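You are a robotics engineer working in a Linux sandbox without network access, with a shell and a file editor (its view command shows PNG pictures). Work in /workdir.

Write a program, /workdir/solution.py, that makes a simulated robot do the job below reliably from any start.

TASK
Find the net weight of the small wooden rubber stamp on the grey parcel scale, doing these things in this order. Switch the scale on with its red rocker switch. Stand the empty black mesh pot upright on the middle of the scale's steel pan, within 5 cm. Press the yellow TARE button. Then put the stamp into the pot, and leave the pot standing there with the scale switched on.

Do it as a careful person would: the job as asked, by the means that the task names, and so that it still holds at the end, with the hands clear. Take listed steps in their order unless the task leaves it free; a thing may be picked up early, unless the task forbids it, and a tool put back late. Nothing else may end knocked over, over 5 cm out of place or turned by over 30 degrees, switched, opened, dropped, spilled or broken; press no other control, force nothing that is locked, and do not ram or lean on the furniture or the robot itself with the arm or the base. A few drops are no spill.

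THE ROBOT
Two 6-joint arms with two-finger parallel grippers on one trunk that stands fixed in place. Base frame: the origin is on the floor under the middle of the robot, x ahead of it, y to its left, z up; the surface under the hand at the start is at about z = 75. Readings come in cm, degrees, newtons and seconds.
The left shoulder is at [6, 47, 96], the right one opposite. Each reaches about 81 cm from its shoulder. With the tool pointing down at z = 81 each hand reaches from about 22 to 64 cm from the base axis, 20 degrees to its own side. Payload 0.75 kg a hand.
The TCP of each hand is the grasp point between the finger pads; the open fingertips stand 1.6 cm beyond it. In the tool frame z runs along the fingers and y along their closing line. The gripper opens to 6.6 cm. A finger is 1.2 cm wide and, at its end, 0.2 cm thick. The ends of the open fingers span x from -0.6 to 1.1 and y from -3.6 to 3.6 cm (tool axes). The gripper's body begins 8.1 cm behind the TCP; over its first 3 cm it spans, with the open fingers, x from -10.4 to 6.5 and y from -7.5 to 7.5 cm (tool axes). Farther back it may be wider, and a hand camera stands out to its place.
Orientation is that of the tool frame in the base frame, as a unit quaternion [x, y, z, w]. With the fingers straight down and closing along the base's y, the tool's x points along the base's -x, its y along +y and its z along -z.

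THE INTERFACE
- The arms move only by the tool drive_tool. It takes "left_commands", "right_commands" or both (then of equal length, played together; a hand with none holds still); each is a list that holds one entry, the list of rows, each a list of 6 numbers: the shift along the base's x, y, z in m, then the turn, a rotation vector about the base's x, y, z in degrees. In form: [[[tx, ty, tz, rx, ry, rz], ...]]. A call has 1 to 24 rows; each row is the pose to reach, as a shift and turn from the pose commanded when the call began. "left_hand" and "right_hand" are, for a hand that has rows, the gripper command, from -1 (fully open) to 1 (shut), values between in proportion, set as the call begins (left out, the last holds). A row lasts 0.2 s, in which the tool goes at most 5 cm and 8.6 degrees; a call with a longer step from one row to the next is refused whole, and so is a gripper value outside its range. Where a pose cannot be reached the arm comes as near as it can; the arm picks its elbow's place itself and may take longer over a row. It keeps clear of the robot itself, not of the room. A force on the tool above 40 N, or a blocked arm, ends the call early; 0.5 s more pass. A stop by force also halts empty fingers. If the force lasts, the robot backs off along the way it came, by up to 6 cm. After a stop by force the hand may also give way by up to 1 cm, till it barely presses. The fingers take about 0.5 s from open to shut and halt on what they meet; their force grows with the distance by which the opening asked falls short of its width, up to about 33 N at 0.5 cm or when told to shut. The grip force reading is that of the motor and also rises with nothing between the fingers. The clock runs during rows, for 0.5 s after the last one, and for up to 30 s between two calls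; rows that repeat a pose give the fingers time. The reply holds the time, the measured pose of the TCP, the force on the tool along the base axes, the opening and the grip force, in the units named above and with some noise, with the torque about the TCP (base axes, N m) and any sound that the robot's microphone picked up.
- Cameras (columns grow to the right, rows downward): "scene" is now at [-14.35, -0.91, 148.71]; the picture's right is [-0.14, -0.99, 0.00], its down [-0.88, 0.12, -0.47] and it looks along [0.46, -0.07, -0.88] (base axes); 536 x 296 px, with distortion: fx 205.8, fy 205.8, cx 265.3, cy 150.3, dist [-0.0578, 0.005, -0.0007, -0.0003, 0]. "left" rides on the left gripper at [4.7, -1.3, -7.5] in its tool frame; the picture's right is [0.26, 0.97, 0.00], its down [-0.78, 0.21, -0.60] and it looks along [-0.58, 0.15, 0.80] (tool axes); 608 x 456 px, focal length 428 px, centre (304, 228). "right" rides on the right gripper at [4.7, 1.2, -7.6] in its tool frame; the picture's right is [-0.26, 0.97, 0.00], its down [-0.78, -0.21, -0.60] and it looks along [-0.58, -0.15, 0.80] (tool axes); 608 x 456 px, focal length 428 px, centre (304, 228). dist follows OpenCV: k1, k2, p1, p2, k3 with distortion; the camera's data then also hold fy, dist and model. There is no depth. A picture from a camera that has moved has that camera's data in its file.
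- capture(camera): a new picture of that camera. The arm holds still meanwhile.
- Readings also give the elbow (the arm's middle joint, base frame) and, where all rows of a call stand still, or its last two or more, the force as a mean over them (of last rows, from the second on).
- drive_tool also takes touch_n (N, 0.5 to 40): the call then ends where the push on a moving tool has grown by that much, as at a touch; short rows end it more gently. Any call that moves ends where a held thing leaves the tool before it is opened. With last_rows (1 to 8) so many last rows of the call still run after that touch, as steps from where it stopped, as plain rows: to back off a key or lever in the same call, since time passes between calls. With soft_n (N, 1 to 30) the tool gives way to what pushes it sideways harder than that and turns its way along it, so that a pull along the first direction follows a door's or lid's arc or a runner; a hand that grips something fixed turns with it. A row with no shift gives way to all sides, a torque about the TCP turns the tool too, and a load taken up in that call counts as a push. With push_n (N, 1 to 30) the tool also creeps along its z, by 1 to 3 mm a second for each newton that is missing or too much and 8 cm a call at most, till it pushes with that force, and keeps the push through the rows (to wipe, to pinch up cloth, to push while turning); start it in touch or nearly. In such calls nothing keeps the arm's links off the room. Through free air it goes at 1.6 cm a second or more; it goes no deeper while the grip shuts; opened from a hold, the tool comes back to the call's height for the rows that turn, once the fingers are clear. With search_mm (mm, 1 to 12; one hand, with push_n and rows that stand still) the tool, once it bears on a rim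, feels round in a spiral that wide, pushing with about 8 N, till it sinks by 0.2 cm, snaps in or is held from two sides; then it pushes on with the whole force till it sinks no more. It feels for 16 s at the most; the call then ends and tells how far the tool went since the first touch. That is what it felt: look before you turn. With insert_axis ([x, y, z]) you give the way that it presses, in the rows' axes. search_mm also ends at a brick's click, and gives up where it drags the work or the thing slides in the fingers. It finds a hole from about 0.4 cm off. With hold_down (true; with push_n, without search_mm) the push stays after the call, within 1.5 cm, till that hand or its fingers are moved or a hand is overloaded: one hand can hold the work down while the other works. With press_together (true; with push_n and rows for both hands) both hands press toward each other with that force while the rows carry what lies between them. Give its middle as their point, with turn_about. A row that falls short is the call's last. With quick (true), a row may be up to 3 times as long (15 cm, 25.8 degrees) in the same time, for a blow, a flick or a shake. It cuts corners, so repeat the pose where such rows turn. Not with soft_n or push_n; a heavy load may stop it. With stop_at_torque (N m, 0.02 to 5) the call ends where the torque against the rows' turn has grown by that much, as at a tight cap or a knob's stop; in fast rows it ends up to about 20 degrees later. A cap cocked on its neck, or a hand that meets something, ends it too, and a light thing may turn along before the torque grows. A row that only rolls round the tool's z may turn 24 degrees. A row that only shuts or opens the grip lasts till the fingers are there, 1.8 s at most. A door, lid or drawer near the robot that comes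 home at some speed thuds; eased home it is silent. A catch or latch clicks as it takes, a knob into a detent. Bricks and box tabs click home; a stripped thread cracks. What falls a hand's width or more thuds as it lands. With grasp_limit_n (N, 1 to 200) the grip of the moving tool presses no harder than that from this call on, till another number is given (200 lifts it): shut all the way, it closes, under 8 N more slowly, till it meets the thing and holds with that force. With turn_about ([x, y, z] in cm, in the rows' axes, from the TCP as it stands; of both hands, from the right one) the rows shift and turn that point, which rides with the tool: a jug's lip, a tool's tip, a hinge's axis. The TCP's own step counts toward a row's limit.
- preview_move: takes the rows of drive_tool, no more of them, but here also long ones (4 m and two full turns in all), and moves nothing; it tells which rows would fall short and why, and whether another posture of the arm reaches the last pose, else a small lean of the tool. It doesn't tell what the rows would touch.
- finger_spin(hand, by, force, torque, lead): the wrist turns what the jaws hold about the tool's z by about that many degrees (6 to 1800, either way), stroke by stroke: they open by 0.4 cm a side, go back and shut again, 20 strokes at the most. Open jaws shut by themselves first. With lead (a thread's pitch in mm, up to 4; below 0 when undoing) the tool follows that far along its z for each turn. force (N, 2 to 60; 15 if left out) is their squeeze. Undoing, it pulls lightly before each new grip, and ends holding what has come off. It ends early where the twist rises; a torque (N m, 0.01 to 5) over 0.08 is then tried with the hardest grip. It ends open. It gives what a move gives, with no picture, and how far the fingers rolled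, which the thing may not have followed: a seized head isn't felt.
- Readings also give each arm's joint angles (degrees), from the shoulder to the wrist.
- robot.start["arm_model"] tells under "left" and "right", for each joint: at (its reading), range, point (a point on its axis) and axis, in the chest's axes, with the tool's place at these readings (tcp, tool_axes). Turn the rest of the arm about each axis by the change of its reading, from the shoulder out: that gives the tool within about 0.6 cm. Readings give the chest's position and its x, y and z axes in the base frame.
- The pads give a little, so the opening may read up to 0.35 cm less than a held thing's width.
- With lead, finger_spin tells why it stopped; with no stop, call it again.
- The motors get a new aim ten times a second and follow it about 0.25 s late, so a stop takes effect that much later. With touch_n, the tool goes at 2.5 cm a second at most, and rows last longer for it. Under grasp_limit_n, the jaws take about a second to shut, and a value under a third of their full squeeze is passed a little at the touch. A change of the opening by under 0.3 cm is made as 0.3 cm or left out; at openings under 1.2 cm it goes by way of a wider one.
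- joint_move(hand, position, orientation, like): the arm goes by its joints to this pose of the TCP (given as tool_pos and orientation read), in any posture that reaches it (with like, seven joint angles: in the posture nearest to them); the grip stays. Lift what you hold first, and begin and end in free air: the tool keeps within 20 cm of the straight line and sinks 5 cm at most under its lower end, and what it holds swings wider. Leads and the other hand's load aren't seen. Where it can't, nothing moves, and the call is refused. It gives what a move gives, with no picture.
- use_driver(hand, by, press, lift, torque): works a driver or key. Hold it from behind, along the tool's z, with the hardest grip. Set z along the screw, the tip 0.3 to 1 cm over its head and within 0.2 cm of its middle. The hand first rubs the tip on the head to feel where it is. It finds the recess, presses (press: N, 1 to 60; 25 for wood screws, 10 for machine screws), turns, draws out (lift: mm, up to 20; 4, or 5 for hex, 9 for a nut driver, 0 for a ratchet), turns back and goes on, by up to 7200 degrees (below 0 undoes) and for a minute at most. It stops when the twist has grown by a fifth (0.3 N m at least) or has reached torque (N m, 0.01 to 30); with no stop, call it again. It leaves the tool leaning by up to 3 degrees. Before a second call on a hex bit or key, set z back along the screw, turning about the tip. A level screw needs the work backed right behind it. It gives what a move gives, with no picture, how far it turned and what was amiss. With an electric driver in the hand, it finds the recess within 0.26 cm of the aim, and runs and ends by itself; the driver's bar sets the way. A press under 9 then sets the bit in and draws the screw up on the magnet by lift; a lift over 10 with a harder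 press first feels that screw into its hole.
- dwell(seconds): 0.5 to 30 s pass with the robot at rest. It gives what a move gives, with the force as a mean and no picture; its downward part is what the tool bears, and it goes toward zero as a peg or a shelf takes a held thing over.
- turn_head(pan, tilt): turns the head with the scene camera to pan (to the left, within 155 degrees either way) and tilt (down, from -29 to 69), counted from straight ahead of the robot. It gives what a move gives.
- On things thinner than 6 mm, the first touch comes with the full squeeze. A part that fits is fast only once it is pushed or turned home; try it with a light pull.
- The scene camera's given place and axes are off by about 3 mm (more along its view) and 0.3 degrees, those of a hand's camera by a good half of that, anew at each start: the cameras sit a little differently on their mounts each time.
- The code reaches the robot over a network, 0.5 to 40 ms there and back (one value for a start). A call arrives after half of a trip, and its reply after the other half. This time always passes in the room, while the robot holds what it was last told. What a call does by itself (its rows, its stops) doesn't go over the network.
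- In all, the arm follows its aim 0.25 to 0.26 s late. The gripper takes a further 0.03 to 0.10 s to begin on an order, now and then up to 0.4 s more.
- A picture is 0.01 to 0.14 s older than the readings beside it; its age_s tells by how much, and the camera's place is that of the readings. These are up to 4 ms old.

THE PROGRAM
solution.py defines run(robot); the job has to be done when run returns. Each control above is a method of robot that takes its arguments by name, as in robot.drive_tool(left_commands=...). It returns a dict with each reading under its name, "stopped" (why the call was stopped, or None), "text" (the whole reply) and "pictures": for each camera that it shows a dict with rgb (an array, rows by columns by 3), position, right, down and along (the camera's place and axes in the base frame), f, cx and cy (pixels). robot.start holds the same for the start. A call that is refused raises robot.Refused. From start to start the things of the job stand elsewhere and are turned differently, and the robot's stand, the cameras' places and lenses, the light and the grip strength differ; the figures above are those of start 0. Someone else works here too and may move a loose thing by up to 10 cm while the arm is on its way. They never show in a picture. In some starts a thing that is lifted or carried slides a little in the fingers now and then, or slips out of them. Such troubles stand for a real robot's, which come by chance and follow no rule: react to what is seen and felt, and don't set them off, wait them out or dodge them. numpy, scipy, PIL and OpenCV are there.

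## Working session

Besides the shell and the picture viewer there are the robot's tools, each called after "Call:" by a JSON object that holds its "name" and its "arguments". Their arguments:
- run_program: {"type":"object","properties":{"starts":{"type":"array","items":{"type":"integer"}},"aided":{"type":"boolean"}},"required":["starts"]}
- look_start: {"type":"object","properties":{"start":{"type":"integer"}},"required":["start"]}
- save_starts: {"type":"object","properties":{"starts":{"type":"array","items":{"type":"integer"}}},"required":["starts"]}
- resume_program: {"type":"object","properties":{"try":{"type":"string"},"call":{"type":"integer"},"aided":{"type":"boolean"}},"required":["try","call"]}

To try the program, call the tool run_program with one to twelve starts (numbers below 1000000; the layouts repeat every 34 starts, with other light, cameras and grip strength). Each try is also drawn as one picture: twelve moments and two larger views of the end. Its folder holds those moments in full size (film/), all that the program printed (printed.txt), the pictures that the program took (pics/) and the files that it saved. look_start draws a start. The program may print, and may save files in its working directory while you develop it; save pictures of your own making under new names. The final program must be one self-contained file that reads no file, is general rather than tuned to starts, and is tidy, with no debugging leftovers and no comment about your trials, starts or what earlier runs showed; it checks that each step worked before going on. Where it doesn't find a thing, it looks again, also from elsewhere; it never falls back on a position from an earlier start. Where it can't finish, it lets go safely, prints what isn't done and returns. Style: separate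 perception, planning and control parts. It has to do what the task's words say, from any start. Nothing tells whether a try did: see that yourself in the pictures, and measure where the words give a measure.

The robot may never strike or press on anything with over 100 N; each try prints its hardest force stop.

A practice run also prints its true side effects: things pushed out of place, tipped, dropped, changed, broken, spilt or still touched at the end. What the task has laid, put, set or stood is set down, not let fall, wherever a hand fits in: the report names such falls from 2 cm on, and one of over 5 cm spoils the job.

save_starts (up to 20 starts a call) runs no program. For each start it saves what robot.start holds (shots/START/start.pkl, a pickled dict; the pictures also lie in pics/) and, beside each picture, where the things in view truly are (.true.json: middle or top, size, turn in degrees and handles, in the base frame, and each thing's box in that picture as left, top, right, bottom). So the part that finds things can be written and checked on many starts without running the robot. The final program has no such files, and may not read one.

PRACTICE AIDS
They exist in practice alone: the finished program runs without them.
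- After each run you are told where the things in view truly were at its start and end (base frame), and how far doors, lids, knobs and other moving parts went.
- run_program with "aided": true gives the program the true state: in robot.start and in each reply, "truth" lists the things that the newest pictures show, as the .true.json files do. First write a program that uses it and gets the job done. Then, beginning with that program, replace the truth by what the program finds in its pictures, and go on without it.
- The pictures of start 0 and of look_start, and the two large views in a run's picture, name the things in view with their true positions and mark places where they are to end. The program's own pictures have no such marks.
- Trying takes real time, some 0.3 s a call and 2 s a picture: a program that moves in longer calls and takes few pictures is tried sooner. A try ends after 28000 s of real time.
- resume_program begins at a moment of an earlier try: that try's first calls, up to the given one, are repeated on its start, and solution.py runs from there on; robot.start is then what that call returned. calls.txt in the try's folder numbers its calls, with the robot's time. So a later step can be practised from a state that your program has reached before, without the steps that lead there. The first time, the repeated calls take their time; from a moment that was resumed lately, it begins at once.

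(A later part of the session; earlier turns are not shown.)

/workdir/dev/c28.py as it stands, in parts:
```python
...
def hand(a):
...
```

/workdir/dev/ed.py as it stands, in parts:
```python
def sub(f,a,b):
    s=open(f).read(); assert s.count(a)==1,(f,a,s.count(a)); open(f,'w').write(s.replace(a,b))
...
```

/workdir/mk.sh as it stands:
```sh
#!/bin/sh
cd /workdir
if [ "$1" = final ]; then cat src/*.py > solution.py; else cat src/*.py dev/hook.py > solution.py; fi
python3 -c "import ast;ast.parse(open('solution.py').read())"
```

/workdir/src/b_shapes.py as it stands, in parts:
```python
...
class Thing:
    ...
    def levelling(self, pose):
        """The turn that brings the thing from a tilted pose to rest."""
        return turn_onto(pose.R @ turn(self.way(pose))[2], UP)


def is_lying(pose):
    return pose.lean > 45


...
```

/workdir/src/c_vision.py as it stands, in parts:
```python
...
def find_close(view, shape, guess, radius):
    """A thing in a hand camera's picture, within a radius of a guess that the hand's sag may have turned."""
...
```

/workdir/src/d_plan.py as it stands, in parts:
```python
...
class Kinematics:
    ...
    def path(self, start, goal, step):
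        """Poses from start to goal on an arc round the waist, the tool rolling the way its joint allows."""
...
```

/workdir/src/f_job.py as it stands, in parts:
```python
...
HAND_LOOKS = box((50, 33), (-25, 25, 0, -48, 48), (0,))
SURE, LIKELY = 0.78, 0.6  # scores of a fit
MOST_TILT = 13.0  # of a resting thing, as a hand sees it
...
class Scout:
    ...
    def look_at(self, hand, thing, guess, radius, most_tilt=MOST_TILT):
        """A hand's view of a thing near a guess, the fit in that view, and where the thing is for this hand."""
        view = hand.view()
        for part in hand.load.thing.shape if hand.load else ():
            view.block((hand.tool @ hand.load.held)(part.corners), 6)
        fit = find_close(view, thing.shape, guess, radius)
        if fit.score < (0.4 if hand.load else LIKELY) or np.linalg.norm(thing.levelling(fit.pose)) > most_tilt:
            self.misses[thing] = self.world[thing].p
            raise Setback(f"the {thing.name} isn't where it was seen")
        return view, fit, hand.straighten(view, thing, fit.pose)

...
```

```bash
cd /workdir && cat src/c_vision.py
```

```text
# ---------------------------------------------------------------------------------------------
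# Perception
# ---------------------------------------------------------------------------------------------

class View:
    """A picture, its camera's pose, and the pixels that show the robot or what it holds."""

    def __init__(self, picture, camera=None, pivot=None):
        self.rgb = np.asarray(picture["rgb"], np.float32)
        self.camera = camera or camera_pose(picture)
        self.pivot = self.camera.p if pivot is None else pivot  # the camera's errors turn about it
        self.focal = np.array([picture["f"], picture.get("fy", picture["f"])])
        self.centre = np.array([picture["cx"], picture["cy"]]) - 0.5
        self.distortion = picture.get("dist")
        self.blocked = np.ones(self.rgb.shape[:2], np.uint8)
        self.blocked[3:-3, 3:-3] = 0
        self._images = {}

    def project(self, points):
        q = self.camera.inverse(points)
        xy = q[..., :2] / np.maximum(q[..., 2:], 0.3)
        if self.distortion is not None:
            k1, k2, p1, p2, k3 = self.distortion
            r2 = np.minimum((xy ** 2).sum(-1, keepdims=True), 3.0)
            skew = 2 * (xy @ (p2, p1))[..., None]
            xy = xy * (1 + r2 * (k1 + r2 * (k2 + r2 * k3)) + skew) + r2 * (p2, p1)
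        return xy * self.focal + self.centre

    def pixel_size(self, point):
        return max(self.camera.inverse(point)[2], 1.0) / self.focal[0]

    def block(self, corners, margin):
        """Leave out the pixels of a convex body and so many pixels around it."""
        hull = cv2.convexHull(np.round(self.project(corners)).astype(np.int32))
        cv2.fillConvexPoly(self.blocked, hull, 1)
        cv2.polylines(self.blocked, [hull], True, 1, 2 * margin + 1)

    def pixels(self, uv):
        """The rows and columns of points, held within the picture."""
        height, width = self.blocked.shape
        return (np.clip(uv[..., 1] + 0.5, 0, height - 1).astype(int),
                np.clip(uv[..., 0] + 0.5, 0, width - 1).astype(int))

    def shows(self, uv):
        return self.blocked[self.pixels(uv)] == 0

    def image(self, channel, blur):
        if (channel, blur) not in self._images:
            mixed = np.dstack([self.rgb, np.ptp(self.rgb, axis=2)]) @ np.float32(CHANNELS[channel])
            self._images[channel, blur] = cv2.GaussianBlur(mixed, (0, 0), blur)
        return self._images[channel, blur]

    def mean_at(self, channel, points):
        return sample(self.image(channel, 0.6), self.project(points)[None]).mean()

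    def slopes(self, channel, blur):
        """Where a channel falls: vectors of length near 1 at clear edges, and near 0 elsewhere."""
        rows, columns = np.gradient(self.image(channel, blur))
        fall = -np.dstack([columns, rows]) * (2.5 * blur)
        fall /= np.linalg.norm(fall, axis=2, keepdims=True) + 15.0
        return fall * (self.blocked == 0)[..., None]


def camera_pose(picture):
    axes = np.array([picture["right"], picture["down"], picture["along"]], float).T
    return Pose(np.array(picture["position"], float), Rotation.from_matrix(axes).as_matrix())


def sample(image, uv):
    return cv2.remap(image, uv.astype(np.float32), None, cv2.INTER_LINEAR, borderMode=cv2.BORDER_REPLICATE)


def outline(view, shape, pose, spacing):
    """Per part, points on its silhouette (in the thing's frame) and their outward picture normals."""
    hulls = []
    for part in shape:
        uv = view.project(pose(part.corners)).astype(np.float32)
        order = cv2.convexHull(uv, returnPoints=False)[:, 0]
        hulls.append((part, part.corners[order], uv[order], pose(part.corners)[:, 2].mean()))
    for part, corners, uv, height in hulls:
        if part.channel is None or len(corners) < 3:
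            continue
        ends = np.concatenate([[0.0], np.cumsum(np.linalg.norm(np.roll(uv, -1, 0) - uv, axis=1))])
        count = int(np.clip(ends[-1] / spacing, 20, 300))
        along = (np.arange(count) + 0.5) * ends[-1] / count
        side = np.clip(np.searchsorted(ends, along) - 1, 0, len(corners) - 1)
        share = (along - ends[side]) / (ends[side + 1] - ends[side] + 1e-9)
        step = (np.roll(corners, -1, 0) - corners)[side]
        points = corners[side] + share[:, None] * step
        at = view.project(pose(points))
        tangents = unit(view.project(pose(points + 0.05 * unit(step))) - at)
        normals = tangents[:, ::-1] * (1.0, -1.0)
        seen = np.ones(count, bool)
        for other, _, hull, other_height in hulls:
            if other.solid and other_height > height + 0.2:
                seen &= [cv2.pointPolygonTest(hull, (float(u), float(v)), True) < -1 for u, v in at]
        yield part, points[seen], normals[seen]


def nearest_edges(view, channel, uv, normals, span):
    """How far along each normal the channel falls most sharply, and by how much it falls there."""
    blur = 0.8 if span <= 5 else 1.5
    offsets = np.arange(-span - 2, span + 2.1, 0.5)
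    lines = uv[:, None] + offsets[:, None] * normals[:, None]
    tangents = (normals[:, ::-1] * (1.0, -1.0))[:, None]
    profile = sum(sample(view.image(channel, blur), lines + k * tangents) for k in (-1.5, 0.0, 1.5)) / 3
    fall = (profile[:, :-4] - profile[:, 4:]) * 1.5 * blur * view.shows(lines)[:, 2:-2]
    offsets = offsets[2:-2]
    peaks = (fall[:, 1:-1] >= fall[:, :-2]) & (fall[:, 1:-1] > fall[:, 2:])
    best = 1 + np.argmax(fall[:, 1:-1] * peaks * np.exp(-0.7 * (offsets[1:-1] / span) ** 2), axis=1)
    before, top, after = (fall[np.arange(len(uv)), best + k] for k in (-1, 0, 1))
    between = np.clip(0.5 * (before - after) / np.minimum(before - 2 * top + after, -1e-6), -0.5, 0.5)
    return offsets[best] + 0.5 * between, top * peaks[np.arange(len(uv)), best - 1]


@dataclass(frozen=True)
class Doubt:
    """How far a guessed pose may be off: across, up, in its yaw, and by a turn about the view's pivot."""
    across: float
    up: float
    yaw: float
    aim: float = 0.0


HAND_DOUBT = Doubt(1.5, 1.5, 8.0, 3.5)


@dataclass(frozen=True)
class Fit:
    pose: Pose
    support: dict  # per part, the share of its visible outline that lies on an edge
    visible: dict  # per part, the share of its outline that is in view
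    score: float  # the mean support of the parts, each counted as far as it is in view

    @property
    def evidence(self):
        """How much of the parts' outlines is seen to lie on edges."""
        return sum(self.support[name] * self.visible[name] for name in self.support)


def fit_shape(view, shape, guess, doubt, spans=(12, 8, 4, 2.5, 2.5), spacing=5.0, enough=0.4):
    """Move a shape from a guessed pose till its outline lies on the picture's edges.

    A part counts in full toward the score where the share `enough` of its outline is in view."""
    sigma = np.array([doubt.across, doubt.across, doubt.up, doubt.yaw] + 3 * [doubt.aim])

    def pose_at(x):
        x = x * sigma
        return guess.turned(x[3] * UP).shifted(x[:3]).turned(x[4:], view.pivot)

    def edges(pose, span):
        for part, points, normals in outline(view, shape, pose, spacing):
            uv = view.project(pose(points))
            shown = view.shows(uv)
            offsets, falls = np.zeros((2, 0))
            if shown.any():
                offsets, falls = nearest_edges(view, part.channel, uv[shown], normals[shown], span)
            yield part, points[shown], normals[shown], uv[shown], offsets, falls, shown.sum() / max(len(uv), 1)

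    x = np.zeros(7)
    for span in spans:
        found = [(points, normals, (uv * normals).sum(1) + offsets, part.weight * np.clip(falls / 20 - 0.2, 0, 1))
                 for part, points, normals, uv, offsets, falls, _ in edges(pose_at(x), span)]
        points, normals, targets, weights = (np.concatenate(column) for column in zip(*found))

        def misses(x):
            return (view.project(pose_at(x)(points)) * normals).sum(1) - targets

        slopes = np.array([(misses(x + 0.01 * e) - misses(x)) / 0.01 for e in np.eye(7)])
        for tolerance in (span, span / 2, span / 4, span / 4):
            miss = misses(x)
            w = 0.3 * weights / (1 + (miss / max(tolerance, 0.8)) ** 2) ** 2 / max(1.0, span / 3) ** 2
            x = x - np.linalg.solve((slopes * w) @ slopes.T + np.eye(7), (slopes * w) @ miss + x)

    support, visible, counts = {}, {}, {}
    for part, _, _, _, offsets, falls, share in edges(pose_at(x), 3):
        support[part.name] = np.sum((abs(offsets) < 1.5) & (falls > 8)) / max(len(falls), 1)
        visible[part.name] = share
        counts[part.name] = part.weight * min(1.0, share / enough)
    score = sum(support[name] * counts[name] for name in counts) / max(sum(counts.values()), 1.2)
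    return Fit(pose_at(x), support, visible, score)


def likely_poses(view, shape, guesses, radius, blur, count):
    """Slide each guess over a level square; return the poses whose outlines best follow the picture's slopes."""
    step = 1.3 * blur * view.pixel_size(guesses[0](focus(shape)))
    ticks = np.arange(-radius, radius + 1e-6, step)
    shifts = box(ticks, ticks, (0.0,))
    slopes = {part.channel: view.slopes(part.channel, blur) for part in shape if part.channel}
    scores = np.zeros((len(guesses), len(shifts)))
    for score, guess in zip(scores, guesses):
        for part, points, normals in outline(view, shape, guess, 10.0 * blur):
            if len(points):
                uv = view.project(guess(points) + shifts[:, None])
                score += part.weight * (slopes[part.channel][view.pixels(uv)] * normals).sum(2).mean(1)
    best, which = scores.max(0), scores.argmax(0)
    poses = []
    for _ in range(count):
        k = best.argmax()
        poses.append(guesses[which[k]].shifted(shifts[k]))
        best[np.linalg.norm(shifts - shifts[k], axis=1) < 4 * step] = -np.inf
    return poses


def best_of(fits):
    return max(fits, key=lambda fit: fit.score)


def best_fit(view, shape, guesses, doubt, **options):
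    return best_of(fit_shape(view, shape, guess, doubt, **options) for guess in guesses)


def find_anywhere(view, shape, guesses, radius):
    """A thing in a hand camera's picture, within a radius of one of some guesses."""
    higher = [guess.shifted(UP * height) for guess in guesses for height in (0, -1.2, 1.2)]
    return best_fit(view, shape, guesses[:1] + likely_poses(view, shape, higher, radius, 2.5, 3), HAND_DOUBT)


def find_close(view, shape, guess, radius):
    """A thing in a hand camera's picture, within a radius of a guess that the hand's sag may have turned."""
    fit = fit_shape(view, shape, guess, HAND_DOUBT)
    if fit.score > 0.93:
        return fit
    leans = [np.zeros(3)] + [turn(UP * a) @ (4.0, 0, 0) for a in range(0, 360, 72)]
    guesses = [guess.turned(lean + UP * yaw, guess(focus(shape))) for lean in leans for yaw in (0, -5, 5)]
    return find_anywhere(view, shape, guesses, radius)


def find_mount(picture, mount, opening):
    """A hand camera's pose in the tool frame, trued by where the fingers show in its picture."""
    view = View(picture, mount)
    view.blocked[int(0.72 * len(view.blocked)):] = 1
    fingers = [Part(str(side), finger(side, opening), "dark", solid=False) for side in (-1, 1)]
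    fit = fit_shape(view, fingers, Pose(np.zeros(3), np.eye(3)), Doubt(0.2, 0.2, 0.2), (20, 14, 8, 4, 2.5), 4.0)
    return fit.pose.inverse @ mount if fit.score > 0.7 else mount


def contrast(view, part, pose):
    """How much a flat part of the panel stands out from the panel at its two ends."""
    middle = part.corners.mean(0)
    inside = middle + 0.4 * (part.corners - middle)
    beside = middle + box((-1, 1), (0,), (0,)) * (np.ptp(part.corners[:, 0]) / 2 + 1.0)
    return view.mean_at(part.channel, pose(inside)) - view.mean_at(part.channel, pose(beside))


def find_scale(view, middle, radius):
    """The scale in a picture of the scene camera, or None."""
    guesses = [Pose(middle, turn(UP * yaw)) for yaw in range(0, 180, 4)]
    for start in likely_poses(view, [PAN], guesses, radius, 1.5, 3):
        fit = fit_shape(view, [PAN], start, Doubt(2.0, 0.3, 4.0), (5, 3, 2), 3.0)
        ways = fit.pose, fit.pose.turned(180 * UP)
        marks = [np.sum(np.clip([contrast(view, part, pose) for part in PANEL], -20, 40)) for pose in ways]
        if fit.support["pan"] > 0.7 and max(marks) > 55 and np.ptp(marks) > 25:
            return ways[int(np.argmax(marks))]
    return None


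def find_far(view, shape, guesses, radius):
    """A small thing in a picture of the scene camera: the fits within a radius of some guesses, best first."""
    starts = likely_poses(view, shape, guesses, radius, 0.8, 3)
    fits = [fit_shape(view, shape, start, Doubt(0.7, 0.1, 15.0), (2, 2), 1.5) for start in starts]
    return sorted(fits, key=lambda fit: -fit.score)


def find_held(view, shape, tool, held):
    """A thing in the fingers, which may have shifted, swung about the fingertips or slid down; or None.

    The fingers hide much of it, so a new pose has to fit clearly better than the known one."""
    expected, closing, pivot = tool @ held, tool.R[:, 1], tool(FINGERTIP / 2)
    doubt = Doubt(0.3, 0.3, 3.0, 4.0)
    known = fit_shape(view, shape, expected, doubt, enough=0.07)

    def starts(swings, drops):
        guesses = [expected.turned(swing * closing + lean * np.cross(closing, UP), pivot).shifted(-drop * UP)
                   for swing, lean, drop in product(swings, (0, -5, 5), drops)]
        return likely_poses(view, shape, guesses, 1.0, 3.5, 6)

    for swings in (range(-14, 15, 7), range(-49, 50, 7)):
        new = best_fit(view, shape, starts(swings, (0.0, 0.8)) + starts(swings, (1.6, 2.4)), doubt, enough=0.07)
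        fit = new if new.score > known.score + 0.08 and new.evidence > known.evidence else known
        if fit.score > 0.65 and min(fit.support.values()) > 0.35:
            return fit
    return None


def is_wrong_way_round(view, pot):
    """Whether a lying pot's pose has the mouth at the darker end, where the foot is."""
    foot, mouth = (view.mean_at("black", pot(lathe((1, z), (2, z), (3, z)))) for z in (POT_FLOOR, POT_HEIGHT))
    return mouth > foot


def polished(view, shape, fit):
    """A fit, or a better one from tipping it a little: an outline can catch on the pattern of the pot's mesh."""
    for _ in range(2):
        ends = [fit.pose(part.corners.mean(0)) for part in (shape[0], shape[-1])]
        guesses = [fit.pose.turned(turn(UP * a) @ (2.0, 0, 0), end) for a in range(0, 360, 90) for end in ends]
        fit = best_of([fit, best_fit(view, shape, guesses, HAND_DOUBT, spans=(4, 2.5, 2.5))])
    return fit


def find_at_rest(view, thing, point, radius):
    """A thing in a hand camera's picture, resting in one of its ways within a radius of a point."""
    fits = (find_anywhere(view, thing.shape, thing.postures(point, way), radius) for way in thing.ways)
    fit = best_of(polished(view, thing.shape, fit) for fit in fits)
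    if thing is POT and is_lying(fit.pose) and is_wrong_way_round(view, fit.pose):
        return find_close(view, POT.shape, fit.pose.turned(180 * UP, fit.pose(POT.middle)), 1.5)
    return fit


def wood_in_pot(view, pot):
    """The share of the pot's floor, as far as it shows through the mouth, that is covered with wood; or None."""
    inside = view.blocked == 0
    for height in (POT_FLOOR, POT_HEIGHT):
        disc = np.zeros_like(view.blocked)
        ring = view.project(pot(lathe((POT_INSIDE, height))))
        cv2.fillConvexPoly(disc, cv2.convexHull(np.round(ring).astype(np.int32)), 1)
        inside &= disc > 0
    if inside.sum() * view.pixel_size(pot.p) ** 2 < 20:
        return None
    warmth = view.image("wood", 1.5) / (view.image("light", 1.5) + 15)
    return np.mean(warmth[inside] > np.percentile(warmth[inside], 25) + 0.15)


def display_image(view, scale):
    """The display seen square on, 20 pixels a cm; and the share of it that is in view."""
    (left, low, z), (right, high, _) = DISPLAY.min(0), DISPLAY.max(0)
    x, y = np.meshgrid(np.arange(left + 0.2, right - 0.2, 0.05), np.arange(high - 0.15, low + 0.15, -0.05))
    uv = view.project(scale(np.dstack([x, y, np.full_like(x, z)])))
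    return sample(view.image("light", 0.5), uv), view.shows(uv).mean()


def glyph_image(glyph):
    image = np.zeros((4 * 59, 4 * 32), np.uint8)
    stroke = np.array([point.split(",") for point in GLYPHS[glyph].split()], np.int32)
    cv2.polylines(image, [4 * stroke], False, 255, 29)
    return cv2.GaussianBlur(np.float32(image[::4, ::4]), (0, 0), 1.3)


def read_digits(image):
    """The number on the display, as text; "" if the display is blank, None if it can't be made out."""
    image = cv2.GaussianBlur(image, (0, 0), 1.0)
    depth = cv2.morphologyEx(image, cv2.MORPH_BLACKHAT, cv2.getStructuringElement(cv2.MORPH_ELLIPSE, (15, 15)))
    ink = depth / (cv2.blur(cv2.dilate(depth, np.ones((5, 21), np.uint8)), (9, 3)) + 6.0)
    ink = cv2.copyMakeBorder(ink, 3, 3, 3, 3, cv2.BORDER_CONSTANT, value=0)

    def match(glyph, left):
        left = max(0, int(round(left)))
        return cv2.matchTemplate(ink[:, left:left + 38], glyph_image(glyph), cv2.TM_CCOEFF_NORMED).max()

    def layouts():
        """The centred text's possible signs and numbers of digits, with its first digit's place."""
        for sign, count in product(("", "-"), (1, 2, 3)):
            left = (image.shape[1] - (count + 1.6 - 0.6 * len(sign)) * DIGIT_WIDTH) / 2
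            if not sign or match(sign, left - DIGIT_WIDTH) > 0.6:
                yield match("g", left + (count + 0.5) * DIGIT_WIDTH), sign, count, left

    unit_match, text, count, left = max(layouts())
    if unit_match < 0.55:
        return "" if np.percentile(depth[5:-5, 40:-40], 90) < 6 and image.mean() < 235 else None
    for place in range(count):
        matches = sorted((match(digit, left + place * DIGIT_WIDTH), digit) for digit in "0123456789")
        if matches[-1][0] < max(0.6, matches[-2][0] + 0.02):
            return None
        text += matches[-1][1]
    return text


def read_display(view, scale):
    image, shown = display_image(view, scale)
    return read_digits(image) if shown > 0.93 else None
```

```bash
cd /workdir && cat src/a_head.py src/b_shapes.py; ls; ls keep keep/343 | head -80; cat dev/hook.py
```

```text
"""Weigh a rubber stamp in a tared pot on a parcel scale.

Lengths are in cm and angles in degrees unless a name says otherwise. The file has four parts:
the shapes of the things, perception, planning and control.
"""
from contextlib import suppress
from dataclasses import dataclass
from functools import partial
from itertools import cycle, product

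import cv2
import numpy as np
from scipy.spatial.transform import Rotation

UP = np.array([0.0, 0.0, 1.0])


def turn(vector):
    """The rotation matrix of a rotation vector in degrees."""
    return Rotation.from_rotvec(np.asarray(vector, float), degrees=True).as_matrix()


def turn_vector(matrix):
    return Rotation.from_matrix(matrix).as_rotvec(degrees=True)


def unit(vector):
    return vector / (np.linalg.norm(vector, axis=-1, keepdims=True) + 1e-12)


def flat(vector):
    return np.asarray(vector, float) * (1.0, 1.0, 0.0)


def heading(vector):
    return np.degrees(np.arctan2(vector[1], vector[0]))


def angle_between(a, b):
    return np.degrees(np.arccos(np.clip(unit(a) @ unit(b), -1.0, 1.0)))


def turn_onto(a, b):
    """The shortest turn, as a rotation vector, that takes one direction to another."""
    return unit(np.cross(a, b)) * angle_between(a, b)


def wrapped(angle):
    return (angle + 180.0) % 360.0 - 180.0


@dataclass(frozen=True)
class Pose:
    """A frame: its origin and its axes (the columns of R) in the frame above it."""
    p: np.ndarray
    R: np.ndarray

    def __call__(self, points):
        return np.asarray(points, float) @ self.R.T + self.p

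    def __matmul__(self, other):
        return Pose(self(other.p), self.R @ other.R)

    @property
    def inverse(self):
        return Pose(-self.p @ self.R, self.R.T)

    @property
    def lean(self):
        return angle_between(self.R[:, 2], UP)

    def step_to(self, other):
        """The shift and the turn, as six numbers, that take this pose to another."""
        return np.concatenate([other.p - self.p, turn_vector(other.R @ self.R.T)])

    def shifted(self, shift):
        return Pose(self.p + shift, self.R)

    def turned(self, vector, about=None):
        about = self.p if about is None else about
        R = turn(vector)
        return Pose(about + R @ (self.p - about), R @ self.R)


# ---------------------------------------------------------------------------------------------
# Shapes: each thing is a few convex parts in its own frame
# ---------------------------------------------------------------------------------------------

# Mixes of red, green, blue and colourfulness in which a part is brighter than what lies around it.
CHANNELS = {
    "light": (0.33, 0.34, 0.33, 0.0),
    "black": (-0.2, -0.2, -0.2, -0.7),
    "dark": (0.0, -0.5, -0.5, 0.0),
    "steel": (0.8, 0.0, 0.2, 0.0),
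    "red": (1.0, -0.5, -0.5, 0.0),
    "yellow": (0.5, 0.5, -1.0, 0.0),
    "wood": (0.7, 0.0, -0.7, 0.0),
}


@dataclass(frozen=True)
class Part:
    name: str
    corners: np.ndarray
    channel: str = None  # None: the part only hides others
    weight: float = 1.0
    solid: bool = True


# The ways in which a thing can rest, as turns from upright. A stamp is propped on one end of its block and its knob.
STANDING, LYING, PROPPED = (0, 0, 0), (90, 0, 0), (0, 109, 0)


@dataclass(frozen=True, eq=False)
class Thing:
    name: str
    shape: tuple
    bounds: np.ndarray
    ways: tuple
    yaws: range  # the turns about the vertical in which it looks different when it stands
    looks: tuple  # the heights over its contact from which a hand looks at it
    widths: tuple = None  # the least and the greatest opening of fingers that hold it

    @property
    def middle(self):
        return self.bounds.mean(0)

    def rest(self, way):
        """The thing at rest on level ground, with its middle over the origin."""
        axes = turn(way)
        corners = np.vstack([part.corners for part in self.shape]) if way == PROPPED else self.bounds
        return Pose(-flat(axes @ self.middle) - UP * (corners @ axes[2]).min(), axes)

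    def postures(self, point, way=STANDING):
        """The thing in its different turns, at rest on a point."""
        yaws = self.yaws if way == STANDING else range(0, 360, 12)
        return [Pose(point, turn(UP * yaw)) @ self.rest(way) for yaw in yaws]

    def way(self, pose):
        """The way of resting that is nearest to a pose."""
        return max(self.ways, key=lambda way: turn(way)[2] @ pose.R[2])

    def underside(self, pose):
        """The point on which the thing rests in a pose."""
        return pose(self.rest(self.way(pose)).inverse.p)

    def levelling(self, pose):
        """The turn that brings the thing from a tilted pose to rest."""
        return turn_onto(pose.R @ turn(self.way(pose))[2], UP)


def is_lying(pose):
    return pose.lean > 45


def focus(shape):
    """The middle of a shape's main parts."""
    return np.mean([part.corners.mean(0) for part in shape if part.weight == 1.0] or [np.zeros(3)], axis=0)


def box(xs, ys, zs):
    return np.array(list(product(xs, ys, zs)), float)


def lathe(*profile, sides=36):
    """The corners of a round body, from its (radius, height) profile."""
    angles = np.arange(sides) * 2 * np.pi / sides
    return np.array([(r * np.cos(a), r * np.sin(a), z) for r, z in profile for a in angles])


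def finger(side, opening):
    """A finger's wedge in the tool frame."""
    tip = box((-0.12, 0.87), (0.0, 0.18), (1.6,))
    root = box((-2.05, 1.97), (0.52, 2.59), (-3.9,))
    return (np.vstack([tip, root]) + (0.0, opening / 2, 0.0)) * (1.0, side, 1.0)


def finger_root(side, opening):
    return (box((-2.8, 2.7), (0.5, 5.0), (-4.0, -6.2)) + (0.0, opening / 2, 0.0)) * (1.0, side, 1.0)


def finger_edges(opening):
    """Points along the edges of both fingers' wedges."""
    wedges = [finger(side, opening) for side in (-1, 1)]
    return np.vstack([np.linspace(wedge[:4], wedge[4:], 23).reshape(-1, 3) for wedge in wedges])


FINGERTIP = np.array([0.3, 0.0, 1.6])
FULL_OPENING, NARROW_OPENING = 6.6, 3.8

# The scale: the origin is the middle of the pan's top, the control panel lies toward -y.
PAN_HEIGHT = 5.8
ROCKER = np.array([12.7, -16.35, -0.85])
ROCKER_ON = ROCKER + box((0.95, 0.7, 1.15), (0.0,), (0.15,))  # spots on its ON half, to be tried in turn
TARE = np.array([6.25, -16.35, -1.0])
DISPLAY = box((-7.47, 2.55), (-17.97, -14.74), (-1.46,))
PAN = Part("pan", box((-18.8, 18.8), (-13.3, 13.3), (0.0,)), "steel", 0.3)
PANEL = (Part("rocker", ROCKER + box((-1.38, 1.38), (-0.78, 0.78), (0.0, -0.35)), "red"),
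         Part("tare", TARE + box((-1.4, 1.4), (-1.0, 1.0), (0.0, -0.15)), "yellow"),
         Part("display", DISPLAY, "light"))
SCALE = Thing("scale", (PAN, *PANEL), box((-19, 19), (-19.6, 13.4), (-PAN_HEIGHT, 0)), (STANDING,),
              range(0, 360, 10), (10.0, 4.5))

# The display's bold type: each glyph is one stroke, in half millimetres from the top left of its cell.
DIGIT_WIDTH = 31.6
GLYPHS = {
    "0": "16,7 10,10 7,16 6,24 7,33 10,39 16,41 22,39 25,33 25,24 25,16 22,10 16,7",
    "1": "7,14 17,8 17,41 7,41 27,41",
    "2": "6,15 9,9 16,7 22,9 25,15 21,22 10,32 6,41 26,41",
    "3": "6,14 9,9 16,7 22,9 24,15 21,21 14,24 22,26 26,33 23,39 16,41 9,39 6,34",
    "4": "22,41 22,8 20,8 4,33 28,33",
    "5": "25,8 9,8 7,24 12,22 18,21 24,24 26,31 23,39 16,41 9,39 6,35",
    "6": "24,12 21,8 16,7 10,10 6,18 6,27 8,37 16,41 23,39 25,31 23,24 17,21 10,24 7,29",
    "7": "6,8 25,8 18,21 14,31 13,41",
    "8": "16,23 9,21 7,15 9,9 16,7 22,9 24,15 22,21 16,23 8,26 6,33 9,39 16,41 23,39 26,33 23,26 16,23",
    "9": "7,36 10,40 15,41 22,38 25,30 26,21 23,11 16,7 8,10 6,18 8,25 14,28 21,25 25,20",
    "-": "17,32 27,32",
    "g": "26,33 22,39 15,40 9,37 6,29 9,20 15,17 22,19 27,25 27,17 27,46 24,51 17,53 11,52 9,49",
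}

# The pot and the stamp: the origin is the middle of the foot.
POT_HEIGHT, POT_RADIUS, POT_INSIDE, POT_FLOOR = 9.8, 4.0, 3.75, 0.4
RIM = Part("rim", lathe((POT_RADIUS, POT_HEIGHT), (POT_RADIUS, 9.3)), "black", solid=False)
FOOT = Part("foot", lathe((3.88, 0.0), (3.88, 1.05)), "dark", 0.7)
POT = Thing("pot", (RIM, FOOT), box((-4, 4), (-4, 4), (0, POT_HEIGHT)), (STANDING, LYING),
            range(1), (11.0, 5.0), (0.1, 1.2))

KNOB_HEIGHT = 6.2
BLOCK = Part("block", box((-2.9, 2.9), (-1.25, 1.25), (0.4, 1.9)), "wood")
NECK = Part("neck", lathe((0.8, 1.9), (0.6, 4.25), sides=12))
KNOB = Part("knob", lathe((0.63, 4.25), (1.3, KNOB_HEIGHT), (1.16, 7.1), (0.55, 7.45), sides=24), "dark")
STAMP = Thing("stamp", (BLOCK, NECK, KNOB), box((-3, 3), (-1.4, 1.4), (0, 7.5)), (STANDING, LYING, PROPPED),
              range(0, 180, 18), (11.0, 4.0), (0.9, 3.2))


chk.py
dev
keep
m0.png
m1.png
m2.png
m3.png
mk.sh
pics
runs
shots
solution.py
src
start0
summ.py
keep:
343

keep/343:
000_right.json
000_right.png
084_right.json
084_right.png
088_right.json
088_right.png
100_right.json
100_right.png
104_right.json
104_right.png
114_right.json
114_right.png
118_right.json
118_right.png
128_right.json
128_right.png
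132_right.json
132_right.png
136_right.json
136_right.png
146_right.json
146_right.png
148_right.json
148_right.png
152_right.json
152_right.png


# ---- dev hook ----
import pickle as _pk, traceback as _tb, os as _os, time as _time
np.set_printoptions(precision=2,suppress=True,linewidth=200)
_LOG=[]; _N=[0]; _ROB=[None]; _TR=open('trace.txt','w')
def _t(*a): print(*a,file=_TR,flush=True)
_print=print
def print(*a,**k):
    _print(*a,**k)
    if 'file' not in k: _print('PRINT',*a,file=_TR,flush=True)
class _Rob:
    def __init__(s,r): s._r=r; s.start=r.start; s.Refused=r.Refused; s.n=0; s.truth={}
    def __getattr__(s,name):
        f=getattr(s._r,name)
        def g(**k):
            o=f(**k); s.n+=1
            oo=dict(o)
            if 'pictures' in oo: oo['pictures']={c:{a:b for a,b in p.items() if a!='rgb'} for c,p in oo['pictures'].items()}
            _LOG.append((name,k,oo))
            for q in o.get('truth') or []:
                if 'centre' in q or q['name']=='scale platter': s.truth[q['name']]=q
            if name=='drive_tool':
                h='left' if 'left_commands' in k else 'right'; rows=k[h+'_commands'][0]
                ex=[l for l in o['text'].split('\n') if not l.startswith(('left_','right_','chest','head pan','time','left joints','right joints'))]
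                _t(' #%d t=%.1f %s n=%d d=%s'%(s.n,o['time'],h[0],len(rows),np.array(rows[-1][:3])*100),'g=%.2f'%k[h+'_hand'] if h+'_hand' in k else '','->',o[h+'_tool_pos'],'F',o[h+'_wrist_force'],'op',o[h+'_opening'],o[h+'_grasp_force'],'e%.0f'%(o[h+'_joint angles'][3]-11.3),o['stopped'] or '',*ex)
            return o
        return g
def _overlay(view,shape,fit,tag):
    _N[0]+=1; name='fit%03d_%s'%(_N[0],shape[-1].name)
    im=np.clip(view.rgb,0,255).astype(np.uint8).copy(); im[view.blocked>0]=im[view.blocked>0]//2+np.uint8([40,0,0])
    for part,P,Nn in outline(view,shape,fit.pose,6):
        for u in view.project(fit.pose(P)):
            if abs(u).max()<5000: cv2.circle(im,tuple(int(round(a)) for a in u),1 if im.shape[0]>400 else 0,(255,0,255),-1)
    cv2.putText(im,'%s %s %.2f'%(name,tag,fit.score),(3,im.shape[0]-6),0,.5,(255,255,0),1)
    cv2.imwrite(name+'.jpg',im[...,::-1],[1,85])
    tr=_ROB[0].truth.get({'foot':'pen pot','knob':'rubber stamp','display':'scale platter'}.get(shape[-1].name))
    _t(name,tag,'#%d'%_ROB[0].n,'score %.2f'%fit.score,' '.join('%s %.2f/%.2f'%(k,fit.support[k],fit.visible[k]) for k in fit.support),'p',fit.pose.p,'lean %.1f'%fit.pose.lean,('true %s tilt %s'%(tr.get('centre',tr.get('top')),tr.get('tilt')) if tr else ''))
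    return name
_depth=[0]
def _wrap(fn,pick=lambda r:r):
    def g(view,shape,*a,**k):
        _depth[0]+=1
        try: r=fn(view,shape,*a,**k)
        finally: _depth[0]-=1
        if _depth[0]==0 and shape[-1].name in('foot','knob','display') and pick(r) is not None:
            name=_overlay(view,shape,pick(r),fn.__name__)
            pl=lambda x: ('Pose',x.p,x.R) if isinstance(x,Pose) else ('Doubt',x.across,x.up,x.yaw,x.aim) if isinstance(x,Doubt) else [pl(y) for y in x] if isinstance(x,list) else x
            _pk.dump(dict(fn=fn.__name__,rgb=view.rgb.astype(np.uint8),blocked=np.packbits(view.blocked),cam=pl(view.camera),pivot=view.pivot,focal=view.focal,centre=view.centre,dist=view.distortion,shape=shape[-1].name,args=[pl(x) for x in a],result=pl(pick(r).pose),score=pick(r).score),open(name+'.pkl','wb'))
        return r
    return g
fit_shape=_wrap(fit_shape); find_close=_wrap(find_close); find_far=_wrap(find_far,lambda r:r[0] if r else None)
for _n in ('find_held','find_anywhere'):
    if _n in globals(): globals()[_n]=_wrap(globals()[_n])
def _quiet(fn):
    def g(*a,**k):
        _depth[0]+=1
        try: return fn(*a,**k)
        finally: _depth[0]-=1
    return g
find_scale=_quiet(find_scale)
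_rd=read_display
def read_display(view,scale):
    r=_rd(view,scale); im,sh=display_image(view,scale); np.save('lcd%03d.npy'%_N[0],im); _t('LCD',repr(r),'shown %.2f'%sh); return r
_st=Hand.straighten
def _straighten(self,*a,**k):
    r=_st(self,*a,**k); _t('   -> p',r.p,'correction',turn_vector(self.correction),'tilt %.0f'%(180-self.tool.lean),'q',np.round(self.arm.joints(self.reading))); return r
Hand.straighten=_straighten
_si=Setback.__init__
def _sinit(self,*a):
    _t('SETBACK',*a); _si(self,*a)
Setback.__init__=_sinit
_wp=wood_in_pot
def wood_in_pot(*a):
    r=_wp(*a); _t('WOOD',r); return r
_pl=plan_lowering
def plan_lowering(arm,pot,entry,held,op):
    low,gap=_pl(arm,pot,entry,held,op); _t('LOWERING gap %.1f lean %.0f tilt %.0f->%.0f z %.2f'%(gap,(low@held).lean,180-entry.lean,180-low.lean,low.p[2])); return low,gap
_cl=Scout.check_load
def _check(self,hand):
    h=hand.load.held; _cl(self,hand); n=hand.load.held; _t('   HELD',n.p,'moved',n.p-h.p,'turned',turn_vector(n.R@h.R.T))
Scout.check_load=_check
_lo=Scout.locate
def _locate(self,*things):
    _depth[0]+=1
    try: _lo(self,*things)
    finally: _depth[0]-=1
    for th in things:
        tr=_ROB[0].truth.get({'pot':'pen pot','stamp':'rubber stamp','scale':'scale platter'}[th.name]) or {}
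        _t('LOCATED',th.name,th.underside(self.world[th]),'lean %.0f yaw %.0f'%(self.world[th].lean,heading(self.world[th].R[:,0])),'true',tr.get('centre',tr.get('top')),tr.get('tilt'),tr.get('yaw'))
Scout.locate=_locate
_sf=Scout._scene_fits
def _fits(self,thing,view,last):
    for f in _sf(self,thing,view,last):
        if thing is not SCALE: _t('   scene',thing.name,'%.2f'%f.score,thing.underside(f.pose),'lying'*is_lying(f.pose).item()) if f.score>.55 else 0
        yield f
Scout._scene_fits=_fits
_run=run
def run(robot):
    _ROB[0]=_Rob(robot); _resume(_ROB[0]); t0=_time.process_time()
    try: _run(_ROB[0])
    except Exception:
        print(_tb.format_exc()[-900:])
    finally:
        _t('cpu %.0f'%(_time.process_time()-t0))
        _pk.dump(_LOG,open('calls.pkl','wb'))
_pu=Hand.push
def _push(self,depth):
    r=_pu(self,depth); _t('PUSH',r); return r
Hand.push=_push

_AM={'left': {'at': [49.96, 5.97, 0.0, 81.76, 0.03, 92.92, 49.93], 'range': [[-175.0, 175.0], [-104.0, 70.0], [0.0, 0.0], [2.0, 178.0], [-175.0, 175.0], [-105.0, 126.0], [-175.0, 175.0]], 'point': [[6.0, 47.0, -4.81], [6.0, 47.0, 0.0], [6.0, 47.0, 0.0], [11.82, 40.07, 29.22], [24.67, 24.77, 30.01], [31.1, 17.12, 30.4], [31.02, 17.21, 19.93]], 'axis': [[0.0, 0.0, -1.0], [0.7656, 0.6433, 0.0], [0.0, 0.0, 0.0], [0.7656, 0.6433, 0.0], [-0.6428, 0.765, -0.0395], [0.7656, 0.6433, -0.0006], [0.0078, -0.0085, 0.9999]], 'slides': [False, False, False, False, False, False, False], 'tcp': [30.95, 17.29, 10.43], 'tool_axes': [[-1.0, -0.0002, 0.007], [-0.0001, 1.0, 0.0085], [-0.007, 0.0085, -0.9999]]}, 'right': {'at': [50.92, 11.62, 0.0, 80.1, -0.04, 89.1, 50.86], 'range': [[-175.0, 175.0], [-104.0, 70.0], [0.0, 0.0], [2.0, 178.0], [-175.0, 175.0], [-105.0, 126.0], [-175.0, 175.0]], 'point': [[6.0, -47.0, -4.8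], [6.0, -47.0, 0.0], [6.0, -47.0, 0.0], [13.49, -37.78, 28.19], [26.09, -22.26, 27.59], [32.39, -14.5, 27.29], [32.3, -14.62, 16.81]], 'axis': [[0.0, 0.0, 1.0], [-0.7763, 0.6304, 0.0], [0.0, 0.0, 0.0], [-0.7763, 0.6304, 0.0], [0.6301, 0.776, -0.0299], [-0.7763, 0.6304, -0.0007], [-0.0085, -0.0115, -0.9999]], 'slides': [False, False, False, False, False, False, False], 'tcp': [32.23, -14.73, 7.31], 'tool_axes': [[-1.0, -0.0002, 0.0077], [-0.0003, 0.9999, -0.0115], [-0.0077, -0.0115, -0.9999]]}}
def _resume(r):
    if 'left' in r.start.get('pictures',{}) and 'right' in r.start['pictures'] and 'arm_model' in r.start and r.start['time']<1: return
    r.drive_tool(left_commands=[[[0.]*6]*5],right_commands=[[[0.]*6]*5],left_hand=-1,right_hand=-1)
    pics={c:r.capture(camera=c)['pictures'][c] for c in('left','right')}
    o=r.capture(camera='scene'); pics['scene']=o['pictures']['scene']
    r.start={**r.start,**o,'pictures':pics}; r.start.setdefault('arm_model',_AM)

_pr=Handler.stand_up
def _su(self,hand,thing,point):
    c,g=plan_righting(hand.arm,self.world,thing,self.world[thing]); _t('STAND_UP',thing.name,hand.side,'cost %.1f'%c,{k:v for k,v in g.keywords.items() if k!='thing'}); return _pr(self,hand,thing,point)
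Handler.stand_up=_su
```

```bash
cd /workdir && cat dev/ed.py; python3 - <<'E'
import sys; sys.path.insert(0,'dev')
from ed import *
sub(J,"SURE, LIKELY = 0.78, 0.6  # scores of a fit","SURE, LIKELY, POSSIBLE = 0.78, 0.6, 0.4  # scores of a fit")
sub(J,"""        fit = find_close(view, thing.shape, guess, radius)
        if fit.score < (0.4 if hand.load else LIKELY) or np.linalg.norm(thing.levelling(fit.pose)) > most_tilt:
""","""        fit = find_close(view, thing.shape, guess, radius)
        obscured = hand.load or is_lying(guess)  # by the load, or by its own shadow
        if fit.score < (POSSIBLE if obscured else LIKELY) or np.linalg.norm(thing.levelling(fit.pose)) > most_tilt:
""")
E
./mk.sh; ls runs | tail -15; cat runs/059_start343/printed.txt | head -30; sed -n 45,100p runs/059_start343/calls.txt | cut -c1-150
```

```text
def sub(f,a,b):
    s=open(f).read(); assert s.count(a)==1,(f,a,s.count(a)); open(f,'w').write(s.replace(a,b))
def cut(f,a,b,new=''):
    s=open(f).read(); i=s.index(a); j=s.index(b,i) if b else len(s); open(f,'w').write(s[:i]+new+s[j:])
A,S,V,P,H,J=['/workdir/src/'+n+'.py' for n in('a_head','b_shapes','c_vision','d_plan','e_hand','f_job')]
058_start20
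058_start33
058_start9
059_start340
059_start341
059_start343
059_start346
059_start349
059_start352
059_start354
059_start357
059_start360
059_start364
059_start369
059_start373
Setback: the pot has slipped out of the fingers.
Setback: the pot isn't where it was seen.
Setback: the pot isn't where it was seen.
Setback: the pot isn't where it was seen.
Setback: the pot isn't where it was seen.
Setback: the pot isn't where it was seen.
Setback: the pot isn't where it was seen.
Setback: the pot isn't where it was seen.
Setback: the pot isn't where it was seen.
Setback: the pot isn't where it was seen.
Setback: the pot isn't where it was seen.
Setback: the pot isn't where it was seen.
Setback: the pot isn't where it was seen.
Setback: the pot isn't where it was seen.
Setback: the pot isn't where it was seen.
Setback: the pot isn't where it was seen.
Setback: the pot isn't where it was seen.
Not done: standing the pot on the middle of the pan.
Not done: pressing TARE.
Not done: putting the stamp into the pot.
45 87.0 s drive_tool
46 88.5 s drive_tool
47 88.5 s capture
48 91.5 s drive_tool
49 93.0 s drive_tool
50 94.5 s drive_tool
51 96.0 s drive_tool
52 96.0 s capture
53 98.3 s drive_tool
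54 100.3 s drive_tool
55 101.6 s drive_tool
56 103.1 s drive_tool
57 104.4 s drive_tool
58 106.3 s drive_tool
59 106.3 s capture
60 114.8 s turn_head
61 114.8 s capture
62 123.8 s turn_head
63 123.8 s capture
64 133.5 s drive_tool
65 133.5 s capture
66 145.2 s drive_tool
67 146.3 s drive_tool
68 146.3 s capture
69 149.1 s drive_tool
70 150.3 s turn_head
71 150.3 s capture
72 158.9 s turn_head
73 158.9 s capture
74 168.2 s turn_head
75 168.2 s capture
76 177.5 s drive_tool
77 177.5 s capture
78 186.7 s drive_tool
79 187.8 s drive_tool
80 187.8 s capture
81 189.6 s drive_tool
82 191.9 s drive_tool
83 193.2 s turn_head
84 193.2 s capture
85 201.8 s turn_head
86 201.8 s capture
87 211.1 s turn_head
88 211.1 s capture
89 220.2 s drive_tool
90 220.2 s capture
91 229.0 s drive_tool
92 230.3 s drive_tool
93 230.3 s capture
94 232.1 s drive_tool
95 234.4 s drive_tool
96 235.6 s turn_head
97 235.6 s capture
98 244.2 s turn_head
99 244.2 s capture
100 253.0 s turn_head
```

Call:
{"name": "resume_program", "arguments": {"try": "059_start343", "call": 58}}

```text
start 343: the program ran to its end; ended at 845 s after 306 calls; force stops 1, the hardest at 40 N; side effects: none; picture: runs/060_start343/film.png
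truly, at the start (base frame, cm): scale switch middle [49.5, 7.7, 79.5], turned to -8.0 degrees (shut -8.0, open 8.0); pen pot middle [43.3, -43.9, 79.9], turned 84.0 degrees; scale platter top [33.0, -4.9, 80.8], turned 89.0 degrees; tare button middle [49.5, 1.2, 79.5], slid to -0.0 (shut 0.0, open 0.3); rubber stamp middle [37.6, 25.7, 78.7], turned 141.0 degrees; pen pot top [43.3, -43.9, 75.4], turned 84.0 degrees; parcel scale middle [36.0, -4.9, 77.9], turned 89.0 degrees; sleeve snippet middle [55.8, 23.6, 75.1], turned -90.0 degrees
truly, at the end (base frame, cm): scale switch middle [49.5, 7.7, 79.5], turned to 8.0 degrees (shut -8.0, open 8.0); pen pot middle [32.4, -6.1, 85.7], turned 58.0 degrees; scale platter top [33.0, -4.9, 80.8], turned 89.0 degrees; tare button middle [49.5, 1.2, 79.5], slid to -0.0 (shut 0.0, open 0.3); rubber stamp middle [32.8, -6.1, 84.9], turned 87.0 degrees; pen pot top [32.4, -6.1, 81.2], turned 58.0 degrees; marker pen middle [40.0, 45.0, 75.9], turned -90.0 degrees
truly, parts that move: scale switch turns from -8 (shut) to 8 (open) degrees: -8 at the start, -8 to 8 on the way, 8 at the end; tare button slides from 0 (shut) to 3 (open) mm: -0 at the start, -0 to 2 on the way, -0 at the end; pressure roller turns from 0 (shut) to 360 (open) degrees: 0 at the start, 0 to 0 on the way, 0 at the end; tape hub turns from 0 (shut) to 360 (open) degrees: 0 at the start, 0 to 0 on the way, 0 at the end; tape brake turns from 0 (shut) to 7 (open) degrees: -0 at the start, -0 to -0 on the way, -0 at the end
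Setback: the pot can't be found.
Setback: the pot can't be found.
The stamp's net weight is 35 g.
```

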